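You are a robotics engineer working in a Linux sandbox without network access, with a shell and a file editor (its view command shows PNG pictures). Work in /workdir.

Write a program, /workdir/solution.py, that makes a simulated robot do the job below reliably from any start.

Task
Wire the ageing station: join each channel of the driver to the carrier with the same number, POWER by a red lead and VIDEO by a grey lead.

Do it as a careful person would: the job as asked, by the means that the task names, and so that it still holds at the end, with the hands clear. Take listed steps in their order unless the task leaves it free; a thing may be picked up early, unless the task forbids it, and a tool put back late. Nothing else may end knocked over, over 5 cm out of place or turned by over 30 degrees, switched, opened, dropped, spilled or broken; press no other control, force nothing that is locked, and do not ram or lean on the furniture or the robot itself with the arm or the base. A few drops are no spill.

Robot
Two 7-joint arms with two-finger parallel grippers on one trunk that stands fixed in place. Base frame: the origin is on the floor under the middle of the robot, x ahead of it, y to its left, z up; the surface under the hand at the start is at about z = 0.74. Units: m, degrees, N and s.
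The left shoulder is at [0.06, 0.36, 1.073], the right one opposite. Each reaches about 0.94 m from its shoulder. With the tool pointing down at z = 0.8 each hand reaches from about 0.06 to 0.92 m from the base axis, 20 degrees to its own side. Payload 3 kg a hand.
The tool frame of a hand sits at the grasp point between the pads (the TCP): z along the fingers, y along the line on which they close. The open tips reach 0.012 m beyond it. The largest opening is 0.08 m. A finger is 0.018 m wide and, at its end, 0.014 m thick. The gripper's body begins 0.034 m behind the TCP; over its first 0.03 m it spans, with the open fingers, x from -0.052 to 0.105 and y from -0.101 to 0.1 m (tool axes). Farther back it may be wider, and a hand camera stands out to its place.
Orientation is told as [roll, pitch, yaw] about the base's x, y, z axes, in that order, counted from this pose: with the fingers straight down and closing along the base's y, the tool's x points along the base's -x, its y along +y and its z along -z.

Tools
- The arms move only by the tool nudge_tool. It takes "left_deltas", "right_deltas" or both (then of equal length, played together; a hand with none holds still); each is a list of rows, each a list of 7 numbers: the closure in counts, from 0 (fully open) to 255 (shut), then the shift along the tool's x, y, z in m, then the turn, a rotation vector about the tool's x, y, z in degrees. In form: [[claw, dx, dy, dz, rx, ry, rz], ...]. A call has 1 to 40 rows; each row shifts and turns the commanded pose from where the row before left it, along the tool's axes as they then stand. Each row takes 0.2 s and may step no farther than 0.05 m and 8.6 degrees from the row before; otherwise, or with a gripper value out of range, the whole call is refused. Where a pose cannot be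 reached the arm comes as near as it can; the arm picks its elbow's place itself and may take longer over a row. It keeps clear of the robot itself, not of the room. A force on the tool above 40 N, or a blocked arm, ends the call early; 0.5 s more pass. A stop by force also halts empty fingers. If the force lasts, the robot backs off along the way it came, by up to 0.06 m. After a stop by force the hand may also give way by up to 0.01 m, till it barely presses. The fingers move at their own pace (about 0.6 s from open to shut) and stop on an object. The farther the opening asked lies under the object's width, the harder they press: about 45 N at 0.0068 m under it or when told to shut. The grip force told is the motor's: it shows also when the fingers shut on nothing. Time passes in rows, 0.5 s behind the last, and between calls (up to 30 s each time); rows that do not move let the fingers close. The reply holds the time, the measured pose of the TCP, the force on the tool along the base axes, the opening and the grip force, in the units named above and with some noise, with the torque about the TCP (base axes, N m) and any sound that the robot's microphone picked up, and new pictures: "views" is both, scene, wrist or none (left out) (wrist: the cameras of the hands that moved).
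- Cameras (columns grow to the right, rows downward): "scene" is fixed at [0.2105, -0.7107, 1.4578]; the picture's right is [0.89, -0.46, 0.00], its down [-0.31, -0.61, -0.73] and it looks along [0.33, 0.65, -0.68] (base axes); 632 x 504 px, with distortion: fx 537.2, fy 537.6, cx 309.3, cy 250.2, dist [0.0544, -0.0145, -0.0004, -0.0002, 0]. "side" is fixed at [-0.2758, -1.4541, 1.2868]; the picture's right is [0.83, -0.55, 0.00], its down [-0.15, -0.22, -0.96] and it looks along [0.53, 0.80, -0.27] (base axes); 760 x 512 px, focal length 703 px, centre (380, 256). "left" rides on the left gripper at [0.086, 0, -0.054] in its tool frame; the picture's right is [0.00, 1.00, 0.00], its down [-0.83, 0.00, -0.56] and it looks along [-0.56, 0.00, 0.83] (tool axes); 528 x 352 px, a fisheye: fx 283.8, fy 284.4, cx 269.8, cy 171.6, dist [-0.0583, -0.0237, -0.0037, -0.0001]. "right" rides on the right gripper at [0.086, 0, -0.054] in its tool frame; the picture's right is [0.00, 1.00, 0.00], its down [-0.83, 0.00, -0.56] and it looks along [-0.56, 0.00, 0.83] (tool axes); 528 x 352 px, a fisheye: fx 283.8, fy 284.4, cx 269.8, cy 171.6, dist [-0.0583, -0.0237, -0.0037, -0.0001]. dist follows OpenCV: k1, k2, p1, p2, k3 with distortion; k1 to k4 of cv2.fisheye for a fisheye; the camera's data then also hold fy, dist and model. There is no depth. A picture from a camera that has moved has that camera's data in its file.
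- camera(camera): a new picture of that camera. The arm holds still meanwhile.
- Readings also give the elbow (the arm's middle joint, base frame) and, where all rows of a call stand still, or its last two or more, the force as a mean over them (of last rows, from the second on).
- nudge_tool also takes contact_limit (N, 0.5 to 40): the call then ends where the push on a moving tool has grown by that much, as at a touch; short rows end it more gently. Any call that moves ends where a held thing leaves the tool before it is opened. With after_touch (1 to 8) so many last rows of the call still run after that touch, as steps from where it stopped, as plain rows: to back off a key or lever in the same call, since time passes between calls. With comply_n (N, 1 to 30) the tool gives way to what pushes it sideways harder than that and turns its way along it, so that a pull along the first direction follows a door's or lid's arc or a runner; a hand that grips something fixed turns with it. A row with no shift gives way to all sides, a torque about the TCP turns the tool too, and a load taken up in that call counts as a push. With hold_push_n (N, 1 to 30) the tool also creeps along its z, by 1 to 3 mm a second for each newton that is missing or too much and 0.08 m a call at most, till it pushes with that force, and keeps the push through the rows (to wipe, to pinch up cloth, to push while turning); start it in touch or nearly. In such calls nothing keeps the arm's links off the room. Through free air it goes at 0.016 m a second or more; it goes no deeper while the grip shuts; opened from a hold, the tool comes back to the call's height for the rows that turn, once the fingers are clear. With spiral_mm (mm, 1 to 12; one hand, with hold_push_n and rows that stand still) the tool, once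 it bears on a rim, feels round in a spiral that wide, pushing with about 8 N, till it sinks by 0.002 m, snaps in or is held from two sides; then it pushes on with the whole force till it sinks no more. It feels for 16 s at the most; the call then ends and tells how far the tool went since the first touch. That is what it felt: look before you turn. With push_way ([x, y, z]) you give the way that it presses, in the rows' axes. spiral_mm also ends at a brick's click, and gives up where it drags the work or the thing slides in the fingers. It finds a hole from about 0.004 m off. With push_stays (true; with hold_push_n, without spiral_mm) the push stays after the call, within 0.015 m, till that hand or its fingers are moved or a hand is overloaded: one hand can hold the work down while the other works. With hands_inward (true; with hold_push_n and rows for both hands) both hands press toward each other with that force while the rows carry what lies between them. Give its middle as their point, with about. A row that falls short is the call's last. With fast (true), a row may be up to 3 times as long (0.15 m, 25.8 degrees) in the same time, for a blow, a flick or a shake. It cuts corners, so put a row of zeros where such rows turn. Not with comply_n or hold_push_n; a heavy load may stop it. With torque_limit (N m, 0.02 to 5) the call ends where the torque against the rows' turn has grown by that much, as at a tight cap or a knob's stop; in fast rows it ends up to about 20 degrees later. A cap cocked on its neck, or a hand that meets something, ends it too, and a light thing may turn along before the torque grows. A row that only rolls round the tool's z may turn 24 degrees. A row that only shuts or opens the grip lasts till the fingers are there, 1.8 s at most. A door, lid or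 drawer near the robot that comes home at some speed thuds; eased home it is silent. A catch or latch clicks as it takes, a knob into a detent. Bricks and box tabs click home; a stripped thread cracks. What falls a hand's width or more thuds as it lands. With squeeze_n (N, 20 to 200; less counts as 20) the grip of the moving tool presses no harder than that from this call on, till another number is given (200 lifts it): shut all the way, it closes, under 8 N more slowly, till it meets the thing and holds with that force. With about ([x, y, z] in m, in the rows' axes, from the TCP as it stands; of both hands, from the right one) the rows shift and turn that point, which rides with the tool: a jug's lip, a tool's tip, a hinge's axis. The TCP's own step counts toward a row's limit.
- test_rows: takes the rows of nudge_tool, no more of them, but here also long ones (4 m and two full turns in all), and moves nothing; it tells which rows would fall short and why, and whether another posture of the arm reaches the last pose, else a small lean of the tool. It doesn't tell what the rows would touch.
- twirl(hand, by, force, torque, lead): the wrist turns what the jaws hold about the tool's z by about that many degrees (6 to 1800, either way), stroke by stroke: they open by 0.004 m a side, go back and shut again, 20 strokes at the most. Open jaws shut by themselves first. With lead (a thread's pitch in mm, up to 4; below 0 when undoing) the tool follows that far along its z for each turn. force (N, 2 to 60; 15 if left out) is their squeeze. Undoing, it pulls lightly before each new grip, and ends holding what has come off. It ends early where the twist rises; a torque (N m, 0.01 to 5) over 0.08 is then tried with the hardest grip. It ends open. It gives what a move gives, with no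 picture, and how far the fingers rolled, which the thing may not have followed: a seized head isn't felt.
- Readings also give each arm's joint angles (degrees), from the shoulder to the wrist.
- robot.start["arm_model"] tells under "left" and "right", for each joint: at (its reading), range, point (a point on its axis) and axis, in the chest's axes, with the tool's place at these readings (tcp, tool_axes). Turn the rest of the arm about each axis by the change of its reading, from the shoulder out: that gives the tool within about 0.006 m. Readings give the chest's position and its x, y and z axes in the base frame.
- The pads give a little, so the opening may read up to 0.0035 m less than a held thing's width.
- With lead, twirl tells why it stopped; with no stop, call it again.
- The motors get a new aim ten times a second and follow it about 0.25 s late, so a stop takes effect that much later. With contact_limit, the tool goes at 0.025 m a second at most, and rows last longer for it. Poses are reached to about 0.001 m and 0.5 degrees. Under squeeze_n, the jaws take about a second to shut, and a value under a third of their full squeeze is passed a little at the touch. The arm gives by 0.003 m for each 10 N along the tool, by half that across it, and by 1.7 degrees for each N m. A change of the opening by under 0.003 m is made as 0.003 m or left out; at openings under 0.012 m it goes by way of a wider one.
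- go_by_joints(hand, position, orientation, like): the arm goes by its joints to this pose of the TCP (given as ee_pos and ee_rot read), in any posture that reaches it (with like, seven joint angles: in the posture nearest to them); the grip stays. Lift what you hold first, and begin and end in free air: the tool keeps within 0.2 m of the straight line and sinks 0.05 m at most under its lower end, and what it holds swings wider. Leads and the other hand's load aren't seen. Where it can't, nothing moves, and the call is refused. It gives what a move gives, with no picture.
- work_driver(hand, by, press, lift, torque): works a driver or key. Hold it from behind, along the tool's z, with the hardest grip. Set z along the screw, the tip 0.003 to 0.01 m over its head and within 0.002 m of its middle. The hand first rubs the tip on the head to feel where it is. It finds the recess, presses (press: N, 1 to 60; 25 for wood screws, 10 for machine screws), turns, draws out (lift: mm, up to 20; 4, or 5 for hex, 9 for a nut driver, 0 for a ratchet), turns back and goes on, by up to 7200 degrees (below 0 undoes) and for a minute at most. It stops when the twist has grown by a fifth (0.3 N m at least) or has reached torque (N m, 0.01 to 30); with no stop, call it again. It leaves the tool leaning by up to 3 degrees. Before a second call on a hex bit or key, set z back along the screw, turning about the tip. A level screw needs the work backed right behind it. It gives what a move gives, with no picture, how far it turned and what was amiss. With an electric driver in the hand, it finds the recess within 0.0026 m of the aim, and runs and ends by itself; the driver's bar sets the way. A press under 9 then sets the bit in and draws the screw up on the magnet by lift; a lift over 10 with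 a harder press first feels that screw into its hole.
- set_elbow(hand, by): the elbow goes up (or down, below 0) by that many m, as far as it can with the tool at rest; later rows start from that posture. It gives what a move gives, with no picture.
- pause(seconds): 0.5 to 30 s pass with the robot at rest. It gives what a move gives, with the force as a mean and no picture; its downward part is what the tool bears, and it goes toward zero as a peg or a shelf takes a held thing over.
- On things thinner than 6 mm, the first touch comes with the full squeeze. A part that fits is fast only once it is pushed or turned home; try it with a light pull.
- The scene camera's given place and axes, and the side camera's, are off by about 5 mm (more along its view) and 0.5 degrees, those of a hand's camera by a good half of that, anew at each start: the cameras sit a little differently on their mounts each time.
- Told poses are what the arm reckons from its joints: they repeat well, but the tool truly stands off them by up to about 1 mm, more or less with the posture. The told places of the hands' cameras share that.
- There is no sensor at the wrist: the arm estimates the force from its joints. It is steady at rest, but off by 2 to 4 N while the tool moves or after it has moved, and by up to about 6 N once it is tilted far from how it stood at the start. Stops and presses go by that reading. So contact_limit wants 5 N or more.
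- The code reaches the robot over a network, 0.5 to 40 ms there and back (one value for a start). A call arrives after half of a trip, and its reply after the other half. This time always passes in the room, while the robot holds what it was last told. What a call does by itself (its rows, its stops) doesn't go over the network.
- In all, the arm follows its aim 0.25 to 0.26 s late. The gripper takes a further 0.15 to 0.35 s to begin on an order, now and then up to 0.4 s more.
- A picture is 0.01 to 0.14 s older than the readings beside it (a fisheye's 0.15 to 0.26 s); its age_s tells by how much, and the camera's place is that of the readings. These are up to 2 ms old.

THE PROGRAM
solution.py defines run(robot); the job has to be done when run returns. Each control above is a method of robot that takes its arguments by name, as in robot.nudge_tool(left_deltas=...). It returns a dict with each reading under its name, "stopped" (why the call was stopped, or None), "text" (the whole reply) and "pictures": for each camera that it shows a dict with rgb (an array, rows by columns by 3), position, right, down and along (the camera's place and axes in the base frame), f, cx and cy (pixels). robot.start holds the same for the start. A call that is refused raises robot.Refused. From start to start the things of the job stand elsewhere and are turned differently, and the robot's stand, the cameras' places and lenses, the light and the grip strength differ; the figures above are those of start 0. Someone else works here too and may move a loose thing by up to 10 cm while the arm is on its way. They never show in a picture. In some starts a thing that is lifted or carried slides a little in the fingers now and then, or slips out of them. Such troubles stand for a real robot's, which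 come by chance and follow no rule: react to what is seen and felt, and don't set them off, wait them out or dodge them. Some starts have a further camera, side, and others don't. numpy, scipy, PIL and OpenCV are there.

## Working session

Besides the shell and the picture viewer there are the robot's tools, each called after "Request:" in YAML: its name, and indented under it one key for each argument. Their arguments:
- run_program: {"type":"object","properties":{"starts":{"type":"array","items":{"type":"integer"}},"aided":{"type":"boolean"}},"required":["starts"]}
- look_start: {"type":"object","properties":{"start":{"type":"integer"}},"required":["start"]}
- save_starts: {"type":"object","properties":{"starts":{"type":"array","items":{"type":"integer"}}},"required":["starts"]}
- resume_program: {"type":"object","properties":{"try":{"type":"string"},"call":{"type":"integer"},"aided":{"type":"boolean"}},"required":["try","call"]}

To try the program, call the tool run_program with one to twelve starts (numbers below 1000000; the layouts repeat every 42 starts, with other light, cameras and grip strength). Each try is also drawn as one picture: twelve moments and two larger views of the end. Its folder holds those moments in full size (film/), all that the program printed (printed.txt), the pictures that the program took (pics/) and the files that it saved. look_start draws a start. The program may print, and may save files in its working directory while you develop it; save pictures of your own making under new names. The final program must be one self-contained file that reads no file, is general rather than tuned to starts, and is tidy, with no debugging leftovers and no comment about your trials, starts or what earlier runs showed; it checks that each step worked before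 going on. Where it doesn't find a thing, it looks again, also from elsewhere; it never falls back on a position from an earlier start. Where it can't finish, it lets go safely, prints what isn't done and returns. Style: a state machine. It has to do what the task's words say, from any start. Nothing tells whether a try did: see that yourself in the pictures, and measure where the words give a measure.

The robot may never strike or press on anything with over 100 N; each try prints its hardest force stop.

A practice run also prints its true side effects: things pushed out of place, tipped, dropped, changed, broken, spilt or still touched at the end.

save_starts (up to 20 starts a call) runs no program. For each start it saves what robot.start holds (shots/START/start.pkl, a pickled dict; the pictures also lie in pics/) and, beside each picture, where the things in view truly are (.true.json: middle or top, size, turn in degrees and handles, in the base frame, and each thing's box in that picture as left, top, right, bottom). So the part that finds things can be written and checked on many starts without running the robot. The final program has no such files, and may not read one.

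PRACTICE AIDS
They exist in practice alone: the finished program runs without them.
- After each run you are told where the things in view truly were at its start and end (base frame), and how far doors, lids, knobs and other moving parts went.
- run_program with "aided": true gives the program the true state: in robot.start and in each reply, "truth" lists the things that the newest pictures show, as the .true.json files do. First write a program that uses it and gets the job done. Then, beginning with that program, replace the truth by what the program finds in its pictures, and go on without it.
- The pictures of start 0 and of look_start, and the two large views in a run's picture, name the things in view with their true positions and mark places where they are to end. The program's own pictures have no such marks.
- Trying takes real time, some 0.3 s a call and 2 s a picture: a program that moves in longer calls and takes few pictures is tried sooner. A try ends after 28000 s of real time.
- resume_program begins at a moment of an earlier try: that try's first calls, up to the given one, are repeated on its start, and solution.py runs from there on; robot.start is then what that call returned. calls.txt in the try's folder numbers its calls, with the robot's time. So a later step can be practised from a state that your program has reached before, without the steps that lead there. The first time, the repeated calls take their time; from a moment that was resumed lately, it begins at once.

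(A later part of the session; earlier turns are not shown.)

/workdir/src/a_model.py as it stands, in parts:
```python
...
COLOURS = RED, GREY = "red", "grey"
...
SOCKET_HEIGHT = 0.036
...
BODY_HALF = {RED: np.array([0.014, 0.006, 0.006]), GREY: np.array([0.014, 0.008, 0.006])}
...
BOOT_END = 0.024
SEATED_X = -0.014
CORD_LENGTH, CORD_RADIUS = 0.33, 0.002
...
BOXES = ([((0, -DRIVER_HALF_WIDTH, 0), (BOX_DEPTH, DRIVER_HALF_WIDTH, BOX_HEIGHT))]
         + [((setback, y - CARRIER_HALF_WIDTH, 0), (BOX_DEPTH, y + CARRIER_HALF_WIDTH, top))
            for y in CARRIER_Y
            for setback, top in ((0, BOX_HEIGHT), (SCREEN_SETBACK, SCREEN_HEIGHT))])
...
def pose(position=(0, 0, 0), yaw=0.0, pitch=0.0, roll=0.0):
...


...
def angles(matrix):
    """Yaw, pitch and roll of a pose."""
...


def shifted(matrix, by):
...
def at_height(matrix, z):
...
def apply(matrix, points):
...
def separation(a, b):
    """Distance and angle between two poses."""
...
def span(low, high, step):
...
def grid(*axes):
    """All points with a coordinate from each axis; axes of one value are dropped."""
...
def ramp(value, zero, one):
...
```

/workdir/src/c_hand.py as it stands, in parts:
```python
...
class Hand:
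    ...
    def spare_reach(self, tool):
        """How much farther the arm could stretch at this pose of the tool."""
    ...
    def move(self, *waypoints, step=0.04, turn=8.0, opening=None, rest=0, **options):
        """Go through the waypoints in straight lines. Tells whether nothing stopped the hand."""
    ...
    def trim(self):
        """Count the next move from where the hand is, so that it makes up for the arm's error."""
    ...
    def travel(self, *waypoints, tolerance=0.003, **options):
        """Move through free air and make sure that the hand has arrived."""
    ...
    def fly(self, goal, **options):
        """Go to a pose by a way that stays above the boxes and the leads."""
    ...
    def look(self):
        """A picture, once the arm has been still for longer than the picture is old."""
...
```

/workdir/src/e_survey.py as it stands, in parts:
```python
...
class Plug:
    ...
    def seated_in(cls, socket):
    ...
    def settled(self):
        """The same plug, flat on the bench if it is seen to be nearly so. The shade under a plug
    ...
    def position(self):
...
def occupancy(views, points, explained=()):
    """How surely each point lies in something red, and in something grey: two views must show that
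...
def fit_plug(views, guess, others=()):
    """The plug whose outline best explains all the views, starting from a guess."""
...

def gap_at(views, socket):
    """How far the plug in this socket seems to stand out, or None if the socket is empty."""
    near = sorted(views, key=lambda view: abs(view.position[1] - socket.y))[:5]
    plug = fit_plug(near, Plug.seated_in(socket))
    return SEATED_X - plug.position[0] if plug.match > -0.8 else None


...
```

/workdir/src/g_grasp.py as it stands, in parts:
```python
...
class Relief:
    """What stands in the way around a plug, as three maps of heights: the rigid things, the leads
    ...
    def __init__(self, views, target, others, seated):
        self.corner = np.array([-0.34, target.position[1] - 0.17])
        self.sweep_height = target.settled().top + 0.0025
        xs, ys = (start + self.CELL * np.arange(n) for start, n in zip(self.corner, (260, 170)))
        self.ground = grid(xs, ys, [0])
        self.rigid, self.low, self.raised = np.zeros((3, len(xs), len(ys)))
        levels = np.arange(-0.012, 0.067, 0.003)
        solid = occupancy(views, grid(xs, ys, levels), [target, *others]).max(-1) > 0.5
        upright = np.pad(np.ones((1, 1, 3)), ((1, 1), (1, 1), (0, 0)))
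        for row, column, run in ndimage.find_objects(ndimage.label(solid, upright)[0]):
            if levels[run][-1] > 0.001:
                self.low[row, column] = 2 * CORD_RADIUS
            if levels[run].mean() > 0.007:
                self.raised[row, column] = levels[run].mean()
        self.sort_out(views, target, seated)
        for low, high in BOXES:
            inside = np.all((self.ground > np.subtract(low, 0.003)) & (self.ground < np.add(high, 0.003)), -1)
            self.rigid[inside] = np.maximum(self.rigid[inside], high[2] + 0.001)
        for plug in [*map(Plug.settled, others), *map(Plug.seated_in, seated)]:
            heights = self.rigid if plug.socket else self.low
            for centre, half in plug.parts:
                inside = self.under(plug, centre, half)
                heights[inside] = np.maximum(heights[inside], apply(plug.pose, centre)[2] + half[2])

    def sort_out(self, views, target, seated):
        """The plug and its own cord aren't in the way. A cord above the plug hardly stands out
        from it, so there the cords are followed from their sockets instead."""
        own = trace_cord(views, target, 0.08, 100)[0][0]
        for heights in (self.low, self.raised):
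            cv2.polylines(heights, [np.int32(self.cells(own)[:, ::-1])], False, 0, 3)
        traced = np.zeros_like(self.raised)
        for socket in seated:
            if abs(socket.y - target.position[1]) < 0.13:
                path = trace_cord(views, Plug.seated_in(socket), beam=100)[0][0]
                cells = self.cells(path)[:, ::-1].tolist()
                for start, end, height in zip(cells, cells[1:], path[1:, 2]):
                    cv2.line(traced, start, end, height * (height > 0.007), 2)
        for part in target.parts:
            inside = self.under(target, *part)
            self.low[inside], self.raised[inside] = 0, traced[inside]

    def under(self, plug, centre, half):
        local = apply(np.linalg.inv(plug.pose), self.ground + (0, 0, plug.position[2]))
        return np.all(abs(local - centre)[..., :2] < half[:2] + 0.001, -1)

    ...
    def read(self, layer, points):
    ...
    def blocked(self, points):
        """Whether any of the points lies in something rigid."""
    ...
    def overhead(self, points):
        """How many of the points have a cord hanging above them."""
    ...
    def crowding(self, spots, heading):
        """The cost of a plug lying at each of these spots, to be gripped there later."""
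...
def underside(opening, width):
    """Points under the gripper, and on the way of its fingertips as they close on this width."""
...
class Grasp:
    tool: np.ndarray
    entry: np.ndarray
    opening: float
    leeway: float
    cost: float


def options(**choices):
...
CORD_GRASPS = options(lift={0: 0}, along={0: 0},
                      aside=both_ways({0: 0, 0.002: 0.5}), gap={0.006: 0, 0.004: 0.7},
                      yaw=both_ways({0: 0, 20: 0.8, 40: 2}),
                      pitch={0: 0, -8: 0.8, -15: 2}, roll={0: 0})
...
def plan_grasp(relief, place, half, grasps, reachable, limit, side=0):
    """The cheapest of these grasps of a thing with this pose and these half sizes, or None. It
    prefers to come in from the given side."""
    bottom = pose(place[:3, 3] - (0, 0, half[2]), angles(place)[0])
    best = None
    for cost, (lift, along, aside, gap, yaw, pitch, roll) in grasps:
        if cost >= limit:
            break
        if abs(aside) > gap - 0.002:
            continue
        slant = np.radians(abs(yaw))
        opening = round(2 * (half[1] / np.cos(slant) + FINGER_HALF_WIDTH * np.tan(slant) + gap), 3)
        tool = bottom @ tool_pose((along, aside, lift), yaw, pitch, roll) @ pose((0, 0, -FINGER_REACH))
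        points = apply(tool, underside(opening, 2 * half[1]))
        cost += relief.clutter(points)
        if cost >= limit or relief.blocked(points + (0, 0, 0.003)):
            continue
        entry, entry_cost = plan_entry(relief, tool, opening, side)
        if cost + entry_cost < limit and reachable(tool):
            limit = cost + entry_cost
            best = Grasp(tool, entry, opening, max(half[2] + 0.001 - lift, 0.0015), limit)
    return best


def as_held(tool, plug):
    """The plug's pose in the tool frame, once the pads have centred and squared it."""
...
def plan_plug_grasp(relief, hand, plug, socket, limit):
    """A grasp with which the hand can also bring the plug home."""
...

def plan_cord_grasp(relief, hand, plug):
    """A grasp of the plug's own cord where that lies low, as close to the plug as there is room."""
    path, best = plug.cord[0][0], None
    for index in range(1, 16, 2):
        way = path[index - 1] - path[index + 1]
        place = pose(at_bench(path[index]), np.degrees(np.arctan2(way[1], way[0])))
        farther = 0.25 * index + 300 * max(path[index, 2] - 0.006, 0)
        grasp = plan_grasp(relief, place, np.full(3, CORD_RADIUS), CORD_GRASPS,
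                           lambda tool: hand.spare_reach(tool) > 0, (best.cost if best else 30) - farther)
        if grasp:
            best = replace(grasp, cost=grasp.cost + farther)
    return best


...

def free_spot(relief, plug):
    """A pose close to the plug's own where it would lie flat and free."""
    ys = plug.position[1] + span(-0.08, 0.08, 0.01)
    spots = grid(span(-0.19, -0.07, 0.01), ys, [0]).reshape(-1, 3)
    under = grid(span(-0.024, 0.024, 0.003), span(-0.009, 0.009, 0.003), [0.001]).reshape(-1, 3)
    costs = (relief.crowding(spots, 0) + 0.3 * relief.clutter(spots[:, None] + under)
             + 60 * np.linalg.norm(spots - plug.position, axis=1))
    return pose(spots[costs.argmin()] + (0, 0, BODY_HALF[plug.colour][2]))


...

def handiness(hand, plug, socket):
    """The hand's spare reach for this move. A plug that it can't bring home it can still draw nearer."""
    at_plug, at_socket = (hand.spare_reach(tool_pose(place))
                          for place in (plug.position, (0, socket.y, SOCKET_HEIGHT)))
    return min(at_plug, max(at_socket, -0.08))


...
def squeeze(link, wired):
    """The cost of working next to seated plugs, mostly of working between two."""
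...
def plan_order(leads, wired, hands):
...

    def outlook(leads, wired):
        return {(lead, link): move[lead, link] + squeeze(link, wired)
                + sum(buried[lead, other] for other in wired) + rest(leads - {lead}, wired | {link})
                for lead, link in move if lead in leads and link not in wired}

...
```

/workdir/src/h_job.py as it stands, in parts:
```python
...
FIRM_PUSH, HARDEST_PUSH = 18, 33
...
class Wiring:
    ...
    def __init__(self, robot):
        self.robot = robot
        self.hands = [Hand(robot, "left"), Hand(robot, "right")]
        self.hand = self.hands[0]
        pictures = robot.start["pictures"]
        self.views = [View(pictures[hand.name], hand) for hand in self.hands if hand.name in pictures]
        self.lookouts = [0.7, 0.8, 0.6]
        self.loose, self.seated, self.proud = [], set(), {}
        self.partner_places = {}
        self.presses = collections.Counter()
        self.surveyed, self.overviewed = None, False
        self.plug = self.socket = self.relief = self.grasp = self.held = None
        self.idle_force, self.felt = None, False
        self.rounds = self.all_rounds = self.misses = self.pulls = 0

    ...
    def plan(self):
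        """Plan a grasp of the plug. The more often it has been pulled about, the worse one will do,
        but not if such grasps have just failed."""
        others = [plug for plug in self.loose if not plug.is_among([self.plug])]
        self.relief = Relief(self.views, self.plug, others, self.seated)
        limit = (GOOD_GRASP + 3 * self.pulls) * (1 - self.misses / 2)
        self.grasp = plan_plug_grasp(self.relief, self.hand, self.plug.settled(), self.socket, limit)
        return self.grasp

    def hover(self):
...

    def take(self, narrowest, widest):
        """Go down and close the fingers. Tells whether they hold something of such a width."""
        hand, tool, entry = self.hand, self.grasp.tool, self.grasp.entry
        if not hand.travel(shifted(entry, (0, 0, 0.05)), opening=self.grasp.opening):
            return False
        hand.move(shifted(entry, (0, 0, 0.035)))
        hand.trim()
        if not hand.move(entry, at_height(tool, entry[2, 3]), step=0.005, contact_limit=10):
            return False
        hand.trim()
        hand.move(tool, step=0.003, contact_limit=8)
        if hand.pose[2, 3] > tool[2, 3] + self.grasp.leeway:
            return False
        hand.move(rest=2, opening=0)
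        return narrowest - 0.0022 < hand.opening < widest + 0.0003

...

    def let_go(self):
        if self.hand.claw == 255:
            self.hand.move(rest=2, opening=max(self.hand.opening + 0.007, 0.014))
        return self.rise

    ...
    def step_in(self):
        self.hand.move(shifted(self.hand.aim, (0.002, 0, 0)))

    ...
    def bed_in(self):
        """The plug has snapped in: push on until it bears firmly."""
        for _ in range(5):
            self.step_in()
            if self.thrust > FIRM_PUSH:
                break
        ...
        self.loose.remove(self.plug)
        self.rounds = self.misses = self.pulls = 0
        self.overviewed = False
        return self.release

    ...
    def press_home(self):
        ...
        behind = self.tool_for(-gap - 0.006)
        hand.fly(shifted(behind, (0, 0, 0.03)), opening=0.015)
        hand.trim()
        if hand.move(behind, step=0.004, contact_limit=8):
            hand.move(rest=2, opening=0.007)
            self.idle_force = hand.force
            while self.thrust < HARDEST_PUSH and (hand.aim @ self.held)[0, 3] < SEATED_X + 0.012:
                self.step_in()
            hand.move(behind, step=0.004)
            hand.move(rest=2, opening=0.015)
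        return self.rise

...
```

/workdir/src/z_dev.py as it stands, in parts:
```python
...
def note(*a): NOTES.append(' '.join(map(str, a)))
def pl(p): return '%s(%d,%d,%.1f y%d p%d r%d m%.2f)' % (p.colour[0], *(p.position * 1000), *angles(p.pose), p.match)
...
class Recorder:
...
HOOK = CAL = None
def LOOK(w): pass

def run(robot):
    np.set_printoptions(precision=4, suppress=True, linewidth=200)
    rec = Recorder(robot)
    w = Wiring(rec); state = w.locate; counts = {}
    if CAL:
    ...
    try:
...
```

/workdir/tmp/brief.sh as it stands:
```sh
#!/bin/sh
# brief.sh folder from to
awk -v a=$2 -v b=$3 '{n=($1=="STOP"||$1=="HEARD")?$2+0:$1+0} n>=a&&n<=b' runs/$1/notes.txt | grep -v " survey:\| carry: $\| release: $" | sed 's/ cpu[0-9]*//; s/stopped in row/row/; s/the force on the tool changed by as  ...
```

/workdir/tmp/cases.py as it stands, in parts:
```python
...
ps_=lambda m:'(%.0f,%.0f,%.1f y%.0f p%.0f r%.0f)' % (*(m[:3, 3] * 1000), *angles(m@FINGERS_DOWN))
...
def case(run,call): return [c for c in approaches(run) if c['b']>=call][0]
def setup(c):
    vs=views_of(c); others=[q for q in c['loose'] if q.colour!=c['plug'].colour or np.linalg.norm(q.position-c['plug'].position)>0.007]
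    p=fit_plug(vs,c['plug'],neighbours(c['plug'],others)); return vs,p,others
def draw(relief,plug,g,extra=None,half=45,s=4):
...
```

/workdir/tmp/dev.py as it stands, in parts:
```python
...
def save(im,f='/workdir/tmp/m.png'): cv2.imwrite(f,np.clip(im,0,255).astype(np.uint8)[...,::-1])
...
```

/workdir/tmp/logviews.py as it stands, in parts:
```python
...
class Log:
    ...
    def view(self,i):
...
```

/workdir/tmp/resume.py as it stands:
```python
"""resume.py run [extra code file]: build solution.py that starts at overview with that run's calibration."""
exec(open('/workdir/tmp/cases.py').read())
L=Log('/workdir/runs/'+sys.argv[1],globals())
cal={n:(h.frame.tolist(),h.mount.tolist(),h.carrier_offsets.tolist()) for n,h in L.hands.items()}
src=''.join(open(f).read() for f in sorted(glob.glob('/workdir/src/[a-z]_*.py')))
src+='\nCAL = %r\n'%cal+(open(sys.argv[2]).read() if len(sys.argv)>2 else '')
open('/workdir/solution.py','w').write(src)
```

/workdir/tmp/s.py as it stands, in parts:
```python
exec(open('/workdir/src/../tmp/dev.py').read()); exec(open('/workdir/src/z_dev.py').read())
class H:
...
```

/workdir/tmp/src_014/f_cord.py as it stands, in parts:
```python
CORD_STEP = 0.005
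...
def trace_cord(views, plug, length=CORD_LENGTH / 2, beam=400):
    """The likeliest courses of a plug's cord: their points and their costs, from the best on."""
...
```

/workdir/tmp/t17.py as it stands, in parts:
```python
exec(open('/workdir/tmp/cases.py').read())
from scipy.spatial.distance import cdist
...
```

View /workdir/tmp/m.png

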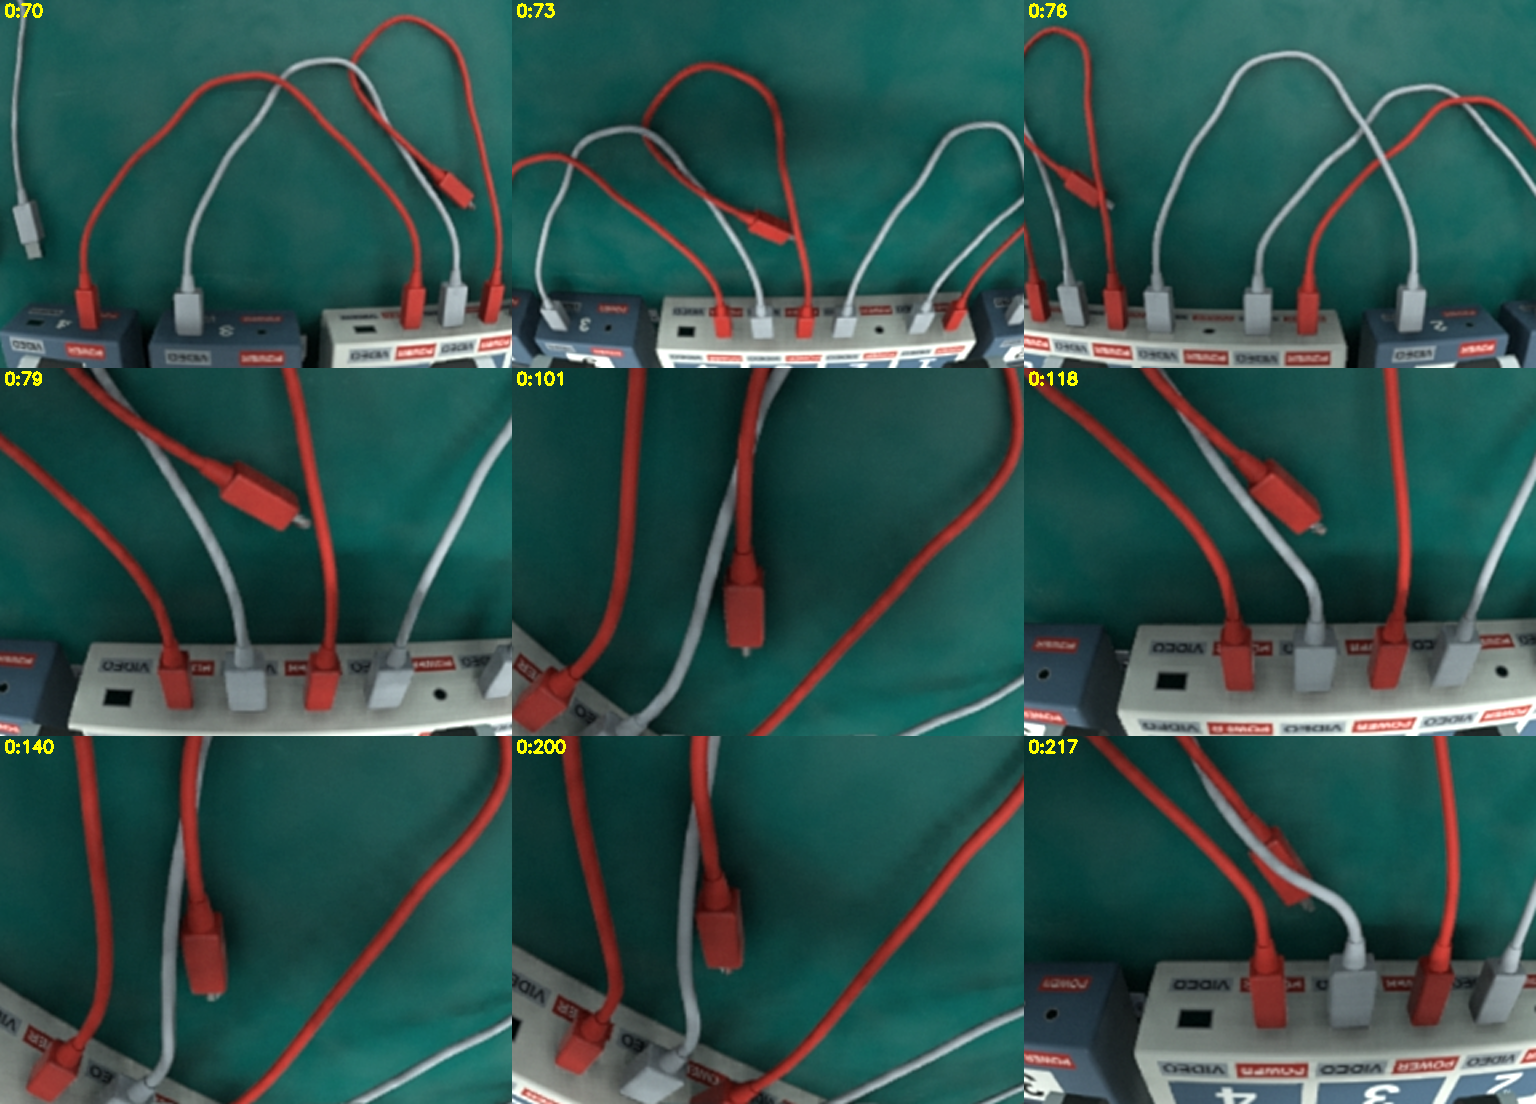

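```bash
cd /workdir && python3 - <<'EOF'
p='/workdir/src/g_grasp.py'; s=open(p).read()
a=s.index("        levels = np.arange(-0.012, 0.067, 0.003)"); b=s.index("        for low, high in BOXES:")
s=s[:a]+'''        self.add_cords(views, target, others)
        self.add_cords_above(views, target, seated)
'''+s[b:]
a=s.index("    def sort_out("); b=s.index("    def under(")
s=s[:a]+'''    def add_cords(self, views, target, others):
        """Enter what the views show, but for the plug's own cord. A cord shows as an upright run of
        voxels, and lies at the middle of it."""
        levels = np.arange(-0.012, 0.067, 0.003)
        solid = occupancy(views, self.ground[:, :, None] + np.outer(levels, (0, 0, 1)), [target, *others]) > 0.5
        upright = np.pad(np.ones((1, 1, 3, 1)), ((1, 1), (1, 1), (0, 0), (1, 1)))
        own = ndimage.zoom(target.cord[0][0], (4, 1), order=1)
        for row, column, run, colour in ndimage.find_objects(ndimage.label(solid, upright)[0]):
            place = self.ground[row.start, column.start] + (0, 0, levels[run].mean())
            is_own = (COLOURS[colour.start] == target.colour
                      and np.linalg.norm((own - place) * (1, 1, 0.4), axis=1).min() < 0.004)
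            if levels[run][-1] > 0.001 and not is_own:
                self.low[row, column] = 2 * CORD_RADIUS
                self.raised[row, column] = max(self.raised[row, column].item(), place[2] * (place[2] > 0.007))

    def add_cords_above(self, views, target, seated):
        """A cord above the plug hardly stands out from it, so there it is followed from its socket."""
        traced = np.zeros_like(self.raised)
        for socket in seated:
            if abs(socket.y - target.position[1]) < 0.13:
                path = trace_cord(views, Plug.seated_in(socket), beam=100)[0][0]
                cells = self.cells(path)[:, ::-1].tolist()
                for start, end, height in zip(cells, cells[1:], path[1:, 2]):
                    cv2.line(traced, start, end, height * (height > 0.007), 2)
        for part in target.parts:
            inside = self.under(target, *part)
            self.low[inside], self.raised[inside] = 0, traced[inside]

'''+s[b:]
a=s.index("def plan_cord_grasp("); b=s.index("def free_spot(")
s=s[:a]+'''def plan_cord_grasp(relief, hand, plug, tried):
    """A grasp of the plug's own cord where that lies low and free, not far from the plug and not
    at one of the places already tried."""
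    path, best = plug.cord[0][0], None
    for index in range(1, len(path) - 1, 2):
        way, (x, y, z) = path[index - 1] - path[index + 1], path[index]
        place = pose((x, y, max(z - 0.003, CORD_RADIUS)), np.degrees(np.arctan2(way[1], way[0])))
        extra = (0.2 * index + 500 * max(z - 0.006, 0)
                 + sum(6 * ramp(np.linalg.norm(spot[:2] - (x, y)), 0.025, 0.01) for spot in tried))
        grasp = plan_grasp(relief, place, np.full(3, CORD_RADIUS), CORD_GRASPS,
                           lambda tool: hand.spare_reach(tool) > 0, (best.cost if best else 30) - extra)
        if grasp:
            best = replace(grasp, cost=grasp.cost + extra)
    return best


def plan_pull(relief, plug, tool, socket, anchor):
    """The shift of a hand on the plug's cord that draws the plug to a freer place, and if it is far
    from its socket, nearer to that. The cord's other end may be anchored in a socket."""
    grip = tool[:3, 3]
    way = (grip - plug.position) * (1, 1, 0)
    lever = np.linalg.norm(way)
    lengths, turns = grid([0.03, 0.045, 0.06, 0.08], np.arange(-75, 76, 15)).reshape(-1, 2).T
    shifts = np.array([apply(pose(yaw=turn), way * length / lever) for length, turn in zip(lengths, turns)])
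    towed = way + shifts
    spots = plug.position + towed * (1 - lever / np.linalg.norm(towed, axis=1, keepdims=True))
    tracks = apply(tool, underside(0.004, 0.004)) + shifts[:, None, None] * span(0.2, 1, 0.2)[:, None, None]
    costs = (relief.crowding(spots, plug.heading) + 0.02 * relief.overhead(tracks).sum(1)
             + 20 * relief.blocked(tracks).any(1) + 50 * lengths + 0.02 * abs(turns)
             + 100 * np.maximum(abs(spots[:, 1] - socket.y) - 0.15, 0))
    if anchor:
        used = CORD_STEP * np.linalg.norm(plug.cord[0][0] - grip, axis=1).argmin()
        needed = np.linalg.norm(grip + shifts - (SEATED_X - BOOT_END, anchor.y, SOCKET_HEIGHT), axis=1)
        costs += 2000 * np.maximum(used + needed + 0.015 - CORD_LENGTH, 0)
    return shifts[costs.argmin()]


'''+s[b:]
s=s.replace('''def handiness(''','''def resting(plug, lead):
    """The cost of moving this lead while the plug's cord lies on top of it, close to the plug."""
    gaps = plug.cord[0][0][:, None] - np.vstack([end.cord[0][0] for end in lead])
    on_top = np.any((np.linalg.norm(gaps[..., :2], axis=-1) < 0.004) & (gaps[..., 2] > 0.002), axis=1)
    return 6 * np.max(on_top * ramp(np.arange(len(on_top)) * CORD_STEP, 0.1, 0.04))


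def handiness(''')
s=s.replace('''
    def outlook(leads, wired):
        return {(lead, link): move[lead, link] + squeeze(link, wired)
''','''    dragged = {(upper, lower): sum(resting(plug, lower) for plug in upper)
               for upper, lower in itertools.permutations(leads, 2)}

    def outlook(leads, wired):
        return {(lead, link): move[lead, link] + squeeze(link, wired)
                + sum(dragged[other, lead] for other in leads - {lead})
''')
s=s.replace('''    leeway: float
    cost: float
''','''    leeway: float
    brushes: bool
    cost: float
''')
s=s.replace("max(half[2] + 0.001 - lift, 0.0015), limit)","max(half[2] + 0.001 - lift, 0.0015), entry_cost > 0.5, limit)")
open(p,'w').write(s)

p='/workdir/src/e_survey.py'; s=open(p).read()
s=s.replace('''def gap_at(''','''def follow_plug(view, plug):
    """Where a plug that may have slid a little on the bench lies now, from one close view, or None."""
    fits = [fit_plug([view], Plug(plug.colour, plug.pose @ pose((0, aside, 0))))
            for aside in span(-0.018, 0.018, 0.006)]
    best = max(fits, key=lambda fit: fit.match)
    sight = best.position - view.position
    place = best.position + sight * (plug.position[2] - best.position[2]) / sight[2]
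    return Plug(plug.colour, pose(place, best.heading, *angles(plug.pose)[1:])) if best.match > 0.2 else None


def gap_at(''')
open(p,'w').write(s)

p='/workdir/src/h_job.py'; s=open(p).read()
a=s.index("    def take("); b=s.index("    def let_go(")
s=s[:a]+'''    def come_in(self):
        """Go down to just above the thing to be gripped, by way of the grasp's entry."""
        hand, entry = self.hand, self.grasp.entry
        if not hand.travel(shifted(entry, (0, 0, 0.05)), opening=self.grasp.opening):
            return False
        hand.move(shifted(entry, (0, 0, 0.035)))
        hand.trim()
        return hand.move(entry, at_height(self.grasp.tool, entry[2, 3]), step=0.005, contact_limit=10)

    def stay_above(self):
        """A cord that is pushed aside may take the plug along: look, and go after it."""
        grasp = self.grasp
        for _ in range(4):
            plug = follow_plug(self.hand.look(), self.plug)
            if not plug:
                return False
            slide = plug.pose @ np.linalg.inv(self.plug.pose)
            distance, angle = separation(slide @ grasp.tool, grasp.tool)
            if distance < 0.002 and angle < 6:
                return True
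            self.plug.pose, grasp.tool = plug.pose, slide @ grasp.tool
            if self.relief.blocked(apply(grasp.tool, underside(grasp.opening, grasp.opening))):
                return False
            if not self.hand.move(at_height(grasp.tool, grasp.entry[2, 3]), step=0.004, contact_limit=10):
                return False
        return False

    def take(self, narrowest, widest):
        """Go down and close the fingers. Tells whether they hold something of such a width."""
        hand, tool = self.hand, self.grasp.tool
        hand.trim()
        hand.move(tool, step=0.003, contact_limit=8)
        if hand.pose[2, 3] > tool[2, 3] + self.grasp.leeway:
            return False
        hand.move(rest=2, opening=0)
        return narrowest - 0.0022 < hand.opening < widest + 0.0003

    def pick(self):
        width = 2 * BODY_HALF[self.plug.colour][1]
        self.misses += 1
        if self.come_in() and (not self.grasp.brushes or self.stay_above()) and self.take(width, width):
            self.held = as_held(self.hand.pose, self.plug.settled())
            return self.carry
        return self.let_go

    def pull_free(self):
        """Draw a plug that can't be gripped where it lies to a freer place, by its own cord."""
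        self.grasp = plan_cord_grasp(self.relief, self.hand, self.plug, self.pulls[-3:])
        self.misses = 0
        self.pulls.append(self.grasp.tool[:3, 3] if self.grasp else self.plug.position)
        if self.grasp and self.hover() and self.come_in() and self.take(2 * CORD_RADIUS, 0.008):
            raised = shifted(self.hand.aim, (0, 0, 0.004))
            anchor = self.socket.mate if self.socket.mate in self.seated else None
            goal = shifted(raised, plan_pull(self.relief, self.plug, raised, self.socket, anchor))
            self.hand.move(raised, goal, shifted(goal, (0, 0, -0.002)), step=0.005, contact_limit=10)
        return self.let_go

'''+s[b:]
s=s.replace("self.rounds = self.all_rounds = self.misses = self.pulls = 0","self.rounds = self.all_rounds = self.misses = 0\n        self.pulls = []")
s=s.replace("        self.rounds = self.misses = self.pulls = 0\n        self.overviewed = False","        self.rounds, self.misses, self.pulls, self.overviewed = 0, 0, [], False")
s=s.replace("3 * self.pulls)","3 * len(self.pulls))")
s=s.replace("        self.hand.move(shifted(self.hand.aim, (0.002, 0, 0)))","        return self.hand.move(shifted(self.hand.aim, (0.002, 0, 0)))")
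s=s.replace('''        hand.fly(shifted(behind, (0, 0, 0.03)), opening=0.015)''','''        width = 2 * BODY_HALF[self.socket.colour][1]
        hand.fly(shifted(behind, (0, 0, 0.03)), opening=0.016)''')
s=s.replace('''            hand.move(rest=2, opening=0.007)
            self.idle_force = hand.force
            while self.thrust < HARDEST_PUSH and (hand.aim @ self.held)[0, 3] < SEATED_X + 0.012:
                self.step_in()
''','''            hand.move(rest=2, opening=width - 0.0045)
            self.idle_force = hand.force
            for _ in range(20):
                if not self.step_in() or self.thrust > FIRM_PUSH + 8 * self.presses[self.socket] or self.depth > 0.004:
                    break
''')
s=s.replace("hand.move(rest=2, opening=0.015)","hand.move(rest=2, opening=0.016)")
open(p,'w').write(s)
p='/workdir/tmp/cases.py'; s=open(p).read()
s=s.replace("return vs,p,others","p.cord=trace_cord(vs,p); return vs,p,others"); open(p,'w').write(s)
p='/workdir/src/z_dev.py'; s=open(p).read()
s=s.replace("def LOOK(w): pass\n","""def LOOK(w): pass
_follow = follow_plug
def follow_plug(view, plug):
    found = _follow(view, plug); note('     FOLLOW', len(REC[0].log) - 1, pl(plug), '->', found and pl(found)); return found
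REC = []
""").replace("    rec = Recorder(robot)\n","    rec = Recorder(robot); REC.append(rec)\n")
open(p,'w').write(s)
EOF
sed -i 's/(\$1=="STOP"||\$1=="HEARD")/($1=="STOP"||$1=="HEARD"||$1=="FOLLOW"||$1=="DROP")/' tmp/brief.sh
cat > tmp/t18.py <<'EOF'
exec(open('/workdir/tmp/cases.py').read())
out=[]
for run,call in (('016_start0',79),('016_start0',118),('016_start0',157),('016_start0',217),('014_start0',347),('014_start2',359),('014_start4',225),('014_start11',635)):
    c=case(run,call)
    if run[:3]=='016': c['seated']=case('014_start0',699)['seated']
    vs,p,others=setup(c); t=time.time()
    R=Relief(vs,p,others,c['seated']); t1=time.time()-t; g=plan_plug_grasp(R,vs[0].hand,p.settled(),c['sock'],12); cg=plan_cord_grasp(R,vs[0].hand,p,[])
    sh=plan_pull(R,p,shifted(cg.tool,(0,0,0.004)),c['sock'],c['sock'].mate if c['sock'].mate in c['seated'] else None)
    print(run,call,pl(p),'%.1fs %.1fs'%(t1,time.time()-t),g and 'c%.1f sweep %.0f'%(g.cost,np.linalg.norm((g.entry-g.tool)[:2,3])*1e3),'cord c%.1f %s pull %s'%(cg.cost,ps_(cg.tool),(sh*1e3).round()))
    cg.entry=shifted(cg.tool,sh); im=draw(R,p,g,cg,half=66,s=3).copy()
    cv2.polylines(im,[np.int32(((p.cord[0][0][:,:2]-p.position[:2])/0.002)[:,::-1]*3+198)],False,(255,255,255),1); out.append(im)
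save(np.vstack([np.hstack(out[i:i+4]) for i in (0,4)]))
EOF
python3 tmp/t18.py
```

```text
016_start0 79 r(-84,-41,7.2 y54 p3 r-7 m0.75) 1.7s 6.8s c8.4 sweep 0 cord c6.1 (-123,-88,15.4 y46 p-8 r0) pull [-60.  -6.   0.]
016_start0 118 r(-71,-57,8.0 y41 p5 r-5 m0.81) 1.1s 6.8s c7.6 sweep 21 cord c7.8 (-116,-95,20.8 y36 p0 r0) pull [-56.  20.   0.]
016_start0 157 r(-59,-68,9.4 y35 p-2 r-5 m0.74) 1.5s 8.6s c11.8 sweep 30 cord c14.0 (-136,-111,13.0 y20 p0 r0) pull [-80.   2.   0.]
016_start0 217 r(-51,-71,8.9 y31 p0 r-7 m0.71) 1.5s 7.6s None cord c15.2 (-91,-101,15.2 y28 p0 r0) pull [-73.  33.   0.]
014_start0 347 r(-140,223,6.7 y58 p0 r-4 m0.81) 1.4s 6.0s c5.3 sweep 18 cord c11.2 (-163,192,13.1 y38 p0 r0) pull [-34. -29.   0.]
014_start2 359 g(-67,-165,7.7 y0 p-3 r-6 m0.67) 1.1s 7.8s c5.1 sweep 33 cord c4.7 (-191,-210,13.0 y54 p0 r0) pull [-42. -15.   0.]
014_start4 225 r(-109,-66,6.2 y-38 p0 r-3 m0.79) 1.4s 4.1s c4.2 sweep 24 cord c0.2 (-132,-48,12.8 y-38 p0 r0) pull [-23.  19.   0.]
014_start11 635 g(-132,197,6.1 y-52 p0 r0 m0.77) 1.3s 1.3s c0.6 sweep 0 cord c0.2 (-150,220,12.6 y-53 p0 r0) pull [-18.  24.   0.]
```

View /workdir/tmp/m.png

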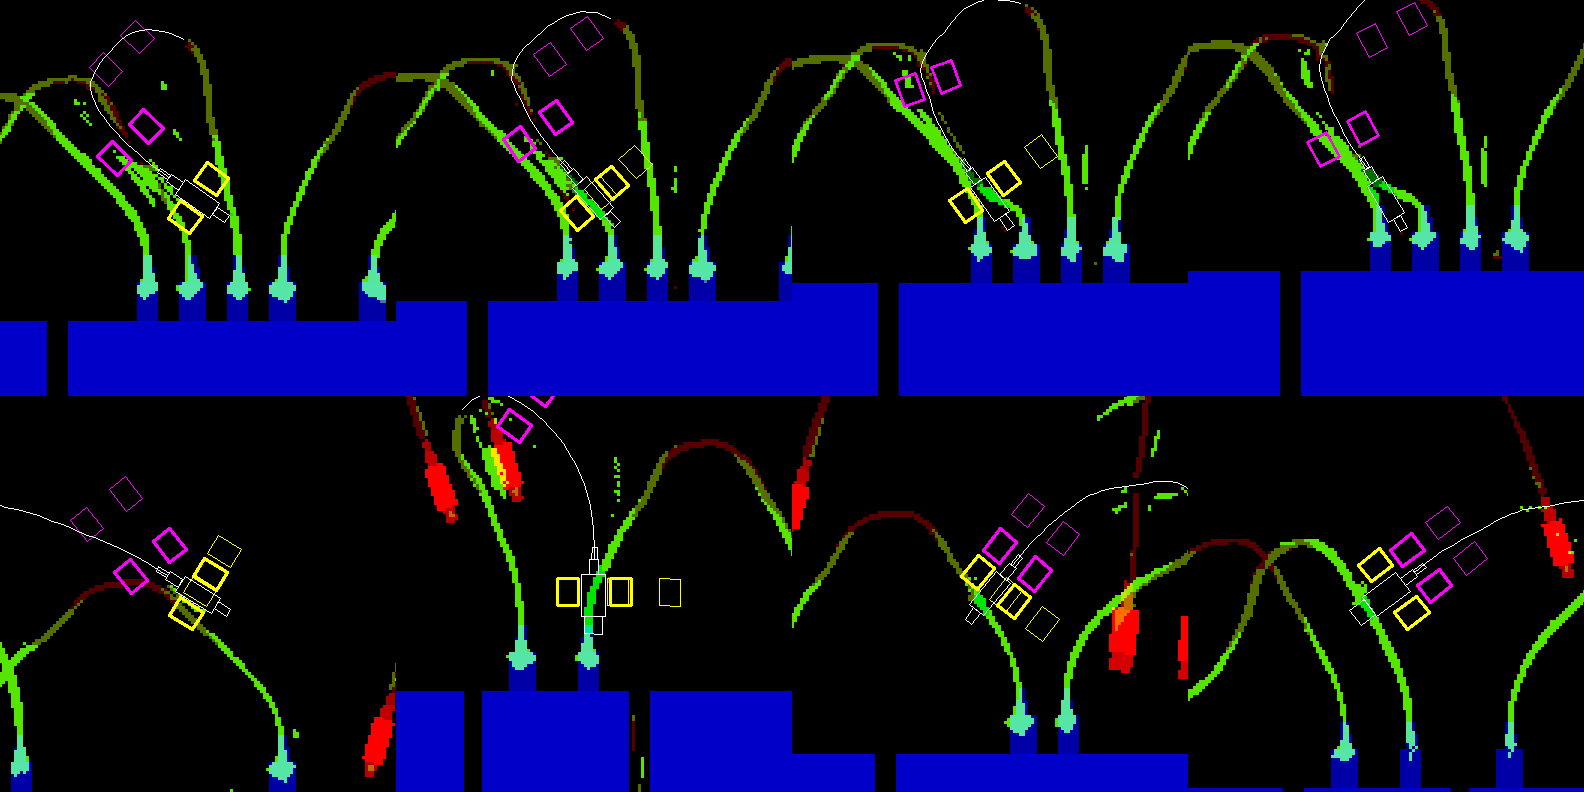

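```bash
cd /workdir && python3 - <<'EOF'
p='/workdir/src/g_grasp.py'; s=open(p).read()
s=s.replace('''        self.add_cords(views, target, others)
        self.add_cords_above(views, target, seated)
''','''        self.anchored = {socket: trace_cord(views, Plug.seated_in(socket), beam=100)[0][0]
                         for socket in seated if abs(socket.y - target.position[1]) < 0.16}
        self.add_cords(views, target, others)
        self.add_cords_above(target)
''')
a=s.index("    def add_cords_above("); b=s.index("        for part in target.parts:")
s=s[:a]+'''    def add_cords_above(self, target):
        """A cord above the plug hardly stands out from it, so there it is followed from its socket."""
        traced = np.zeros_like(self.raised)
        for path in self.anchored.values():
            cells = self.cells(path)[:, ::-1].tolist()
            for start, end, height in zip(cells, cells[1:], path[1:, 2]):
                cv2.line(traced, start, end, height * (height > 0.007), 2)
'''+s[b:]
a=s.index("def plan_cord_grasp("); b=s.index("def plan_pull(")
s=s[:a]+'''def plan_cord_grasp(relief, hand, plug, anchor, tried):
    """A grasp of the plug's own cord where that lies low and apart from the wired cords, not far
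    from the plug and not at one of the places already tried."""
    def nearness(points, far, near):
        return ramp(np.linalg.norm(np.reshape(points, (-1, 3))[:, :2] - (x, y), axis=1).min(initial=1), far, near)

    wired = [cord for socket, cord in relief.anchored.items() if socket != anchor]
    path, best = plug.cord[0][0], None
    for index in range(1, len(path) - 1, 2):
        way, (x, y, z) = path[index - 1] - path[index + 1], path[index]
        place = pose((x, y, max(z - 0.003, CORD_RADIUS)), np.degrees(np.arctan2(way[1], way[0])))
        extra = (0.2 * index + 500 * max(z - 0.006, 0)
                 + 18 * nearness(wired, 0.013, 0.006) + 6 * nearness(tried, 0.025, 0.01))
        grasp = plan_grasp(relief, place, np.full(3, CORD_RADIUS), CORD_GRASPS,
                           lambda tool: hand.spare_reach(tool) > 0, (best.cost if best else 30) - extra)
        if grasp:
            best = replace(grasp, cost=grasp.cost + extra)
    return best


'''+s[b:]
open(p,'w').write(s)
p='/workdir/src/h_job.py'; s=open(p).read()
s=s.replace('''        self.grasp = plan_cord_grasp(self.relief, self.hand, self.plug, self.pulls[-3:])''','''        anchor = self.socket.mate if self.socket.mate in self.seated else None
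        self.grasp = plan_cord_grasp(self.relief, self.hand, self.plug, anchor, self.pulls[-3:])''')
s=s.replace('''            anchor = self.socket.mate if self.socket.mate in self.seated else None
            goal''','''            goal''')
open(p,'w').write(s)
EOF
sed -i "s/plan_cord_grasp(R,vs\[0\].hand,p,\[\])/plan_cord_grasp(R,vs[0].hand,p,c['sock'].mate,[])/" tmp/t18.py; python3 tmp/t18.py | head -4
cat > tmp/h1.py <<'EOF'
ROUNDS_IN_ALL = 22
def LOOK(w): w.hand.look()
EOF
python3 tmp/resume.py 014_start0 tmp/h1.py
```

```text
016_start0 79 r(-84,-41,7.2 y54 p3 r-7 m0.75) 1.3s 6.3s c8.4 sweep 0 cord c19.9 (-179,-103,12.0 y-39 p0 r0) pull [-45.  -3.   0.]
016_start0 118 r(-71,-57,8.0 y41 p5 r-5 m0.81) 1.5s 8.0s c7.6 sweep 21 cord c19.9 (-176,-99,12.0 y-48 p0 r0) pull [-42. -17.   0.]
016_start0 157 r(-59,-68,9.4 y35 p-2 r-5 m0.74) 1.4s 8.1s c11.8 sweep 30 cord c19.9 (-170,-100,12.0 y-40 p0 r0) pull [-58.  15.   0.]
016_start0 217 r(-51,-71,8.9 y31 p0 r-7 m0.71) 1.4s 7.6s None cord c19.9 (-164,-102,12.0 y-41 p0 r0) pull [-60.  -0.   0.]
```

Request:
resume_program:
  try: "014_start0"
  call: 687

```text
start 0: the program ran to its end; ended at 1731 s after 436 calls; force stops 1, the hardest at 40 N; side effects: none; picture: runs/017_start0/film.png
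truly, at the start (base frame, m): red lead middle [0.506, 0.325, 0.743]; red plug middle [0.612, 0.319, 0.746], turned -106.0 degrees; red plug middle [0.599, 0.275, 0.746], turned -106.0 degrees; red lead middle [0.413, 0.1, 0.743]; red plug middle [0.517, 0.081, 0.746], turned -113.0 degrees; red plug middle [0.499, 0.039, 0.746], turned -113.0 degrees; red lead middle [0.445, -0.173, 0.743]; red plug middle [0.528, -0.106, 0.746], turned -64.0 degrees; red plug middle [0.548, -0.148, 0.746], turned -63.0 degrees; red lead middle [0.438, -0.372, 0.744]; red plug middle [0.523, -0.303, 0.746], turned -58.0 degrees; red plug middle [0.533, -0.342, 0.746], turned -59.0 degrees; grey lead middle [0.489, 0.156, 0.743]; grey plug middle [0.596, 0.171, 0.746], turned -95.0 degrees; grey plug middle [0.593, 0.125, 0.746], turned -95.0 degrees; grey lead middle [0.485, -0.056, 0.743]
truly, at the end (base frame, m): red lead middle [0.535, 0.061, 0.76]; red plug middle [0.629, 0.144, 0.776], turned -90.0 degrees; red plug middle [0.629, -0.025, 0.776], turned -90.0 degrees; red lead middle [0.542, 0.143, 0.759]; red plug middle [0.628, 0.253, 0.776], turned -88.0 degrees; red plug middle [0.628, 0.036, 0.776], turned -92.0 degrees; red lead middle [0.512, -0.154, 0.763]; red plug middle [0.628, -0.086, 0.775], turned -87.0 degrees; red plug middle [0.517, -0.143, 0.755], turned -60.0 degrees; red lead middle [0.54, -0.245, 0.761]; red plug middle [0.628, -0.144, 0.776], turned -93.0 degrees; red plug middle [0.628, -0.349, 0.776], turned -92.0 degrees; grey lead middle [0.551, 0.127, 0.773]; grey plug middle [0.63, 0.21, 0.776], turned -91.0 degrees; grey plug middle [0.63, 0.006, 0.776], turned -92.0 degrees; grey lead middle [0.533, 0.021, 0.76]
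Not done: there is no plug in carrier 3 POWER.
Not done: there is no plug in carrier 4 VIDEO.
seated 14 {'overview': 5, 'pull_free': 4, 'let_go': 5, 'pick': 4, 'carry': 4, 'feel': 1, 'withdraw': 1, 'put_down': 1}
```

```bash
cd /workdir && sh tmp/brief.sh 017_start0 0 500 230
```

```text
1-32 t1046 overview: 5+11 r(-30,389,6.4 y-15 p-1 r-2 m0.73) r(-43,344,6.4 y-16 p-1 r4 m0.69) r(-85,-41,7.2 y54 p1 r-2 m0.69) g(-63,-334,7.6 y9 p-1 r-2 m0.61) g(-61,-378,7.6 y1 p-1 r-7 m0.55)
33-32 t1046 choose: right r(-85,-41,7.2 y54 p1 r-2 m0.69) -> C3r
42-44 t1083 approach: r(-85,-41,7.1 y54 p3 r-6 m0.74) no grasp
45-51 t1101 pull_free: r(-85,-41,7.1 y54 p3 r-6 m0.74) grasp (-179.0,-103.1,12.0 y-36.2 p0.0 r0.0) o16 c19.9 s0 w2.7
52-52 t1103 let_go: 
     STOP 53 row 10: contact
53-56 t1116 rise: 
67-69 t1140 approach: r(-113,-65,7.2 y51 p-1 r-3 m0.82) grasp (-116.8,-65.5,17.0 y51.6 p0.0 r0.0) o22 c3.3 s-2
     FOLLOW 74 r(-113,-65,7.2 y51 p-1 r-3 m0.82) -> r(-114,-67,7.2 y50 p-1 r-3 m0.00)
     FOLLOW 77 r(-114,-67,7.2 y50 p-1 r-3 m0.82) -> r(-115,-67,7.2 y50 p-1 r-3 m0.00)
70-81 t1156 pick:  w10.8 held (1.7,0.0,-11.4 y0.0 p-0.1 r0.0)
83-87 t1169 line_up: -10.1:2 -5.2:2 -4.5:4 off [ 0.2 -0.2]
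88-91 t1172 push: -3.5:7 -2.8:11 -1.8:13 -1.4:16 off [ 0.  -0.1]
92-93 t1190 feel: -1.7:-1 0.0:9 off [0.3 3. ]
94-94 t1192 withdraw: 
     STOP 96 row 13: contact
95-96 t1203 put_down: 
97-97 t1204 let_go: 
98-98 t1211 rise: 
108-107 t1219 choose: 
108-138 t1254 overview: 4+11 r(-30,389,6.5 y-16 p-2 r-3 m0.71) r(-43,344,6.5 y-16 p-2 r5 m0.69) g(-63,-333,7.5 y9 p-1 r-2 m0.61) g(-61,-378,7.4 y1 p-1 r-8 m0.54)
139-138 t1254 choose: left r(-43,344,6.5 y-16 p-2 r5 m0.69) -> D2r
148-150 t1285 approach: r(-43,344,5.9 y-16 p-1 r0 m0.77) grasp (-48.9,346.5,17.0 y-24.3 p0.0 r0.0) o20 c3.9 s11
     FOLLOW 155 r(-43,344,5.9 y-16 p-1 r0 m0.77) -> r(-44,345,5.9 y-14 p-1 r0 m0.00)
151-159 t1298 pick:  w11.1 held (6.0,0.0,-12.1 y0.0 p-0.3 r0.0)
162-166 t1319 line_up: -9.5:2 -6.0:2 -3.8:2 off [-0.2  0.1]
167-174 t1325 push: -1.6:3 -0.0:4 1.2:7 2.1:10 3.2:13 3.7:15 4.9:19 7.9:17 off [-0.2  0.2] SNAP
175-176 t1327 bed_in: 8.8:20 8.8:26 off [0.1 0.3]
180-180 t1335 rise: 
181-180 t1335 choose: 
181-211 t1370 overview: 3+12 r(-43,319,7.6 y54 p-2 r5 m0.64) g(-63,-333,7.7 y9 p-1 r-1 m0.62) g(-61,-378,7.7 y1 p-2 r-8 m0.54)
212-212 t1384 choose: left r(-43,319,7.6 y54 p-2 r5 m0.64) -> C2r
222-224 t1400 approach: r(-44,318,8.7 y55 p-6 r-6 m0.67) no grasp
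225-230 t1415 pull_free: r(-44,318,8.7 y55 p-6 r-6 m0.67) grasp (-141.1,170.2,20.1 y92.8 p0.0 r0.0) o12 c16.4 s-1 w0.0
231-231 t1416 let_go: 
232-232 t1423 rise: 
242-244 t1442 approach: r(-40,323,9.1 y54 p0 r-9 m0.68) no grasp
245-250 t1455 pull_free: r(-40,323,9.1 y54 p0 r-9 m0.68) grasp (-67.5,282.5,19.2 y34.1 p0.0 r0.0) o19 c13.1 s-32 w0.0
251-251 t1456 let_go: 
     STOP 252 row 7: contact
     STOP 254 row 4: contact
     STOP 255 row 2: contact
     STOP 256 row 2: contact
     STOP 257 row 4: contact
     STOP 258 row 3: contact
252-261 t1476 rise: 
272-274 t1493 approach: r(-46,318,7.8 y65 p-4 r-13 m0.71) no grasp
     STOP 279 row 5: contact
275-281 t1508 pull_free: r(-46,318,7.8 y65 p-4 r-13 m0.71) grasp (-94.5,220.8,12.0 y53.9 p0.0 r0.0) o16 c21.2 s0 w1.9
282-282 t1509 let_go: 
283-283 t1516 rise: 
303-305 t1543 approach: r(-62,249,6.4 y49 p-1 r-3 m0.80) grasp (-63.9,248.7,15.5 y49.2 p0.0 r-3.0) o22 c1.1 s0
     STOP 309 row 4: LIMIT 40 N 
306-312 t1552 pick:  w11.1 held (1.7,0.0,-10.4 y0.0 p-0.3 r0.0)
314-318 t1562 line_up: -10.2:1 -5.8:1 -3.2:2 off [-0.1 -0.5]
319-326 t1568 push: -1.6:2 0.1:4 1.1:6 1.8:10 2.9:12 3.9:16 4.6:20 7.7:16 off [-0.1 -0.1] SNAP
327-327 t1569 bed_in: 8.6:21 off [ 0.  -0.1]
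331-331 t1578 rise: 
332-331 t1578 choose: 
332-363 t1609 overview: 2+13 g(-63,-334,7.6 y9 p-1 r-3 m0.61) g(-61,-378,7.5 y1 p-2 r-8 m0.54)
364-363 t1609 choose: right g(-63,-334,7.6 y9 p-1 r-3 m0.61) -> D4g
373-376 t1641 approach: g(-63,-333,7.8 y9 p-1 r-2 m0.71) grasp (-65.8,-334.1,14.0 y9.4 p0.0 r0.0) o26 c0.0 s0
377-383 t1650 pick:  w15.1 held (1.4,0.0,-8.8 y0.0 p-0.2 r0.0)
385-389 t1667 line_up: -10.4:1 -5.2:1 -4.1:2 off [ 0.4 -0.2]
390-398 t1674 push: -1.7:2 -0.3:2 1.2:6 3.6:5 4.8:6 5.3:9 6.7:13 9.3:10 10.7:11 off [ 0.2 -0.1] SNAP
399-400 t1675 bed_in: 10.6:18 10.7:25 off [ 0.2 -0.1]
404-404 t1684 rise: 
405-404 t1684 choose: 
405-435 t1717 overview: 1+14 g(-56,-360,6.5 y-63 p-1 r4 m0.66)
436-436 t1731 finish: 
437-436 t1731 report: 
```

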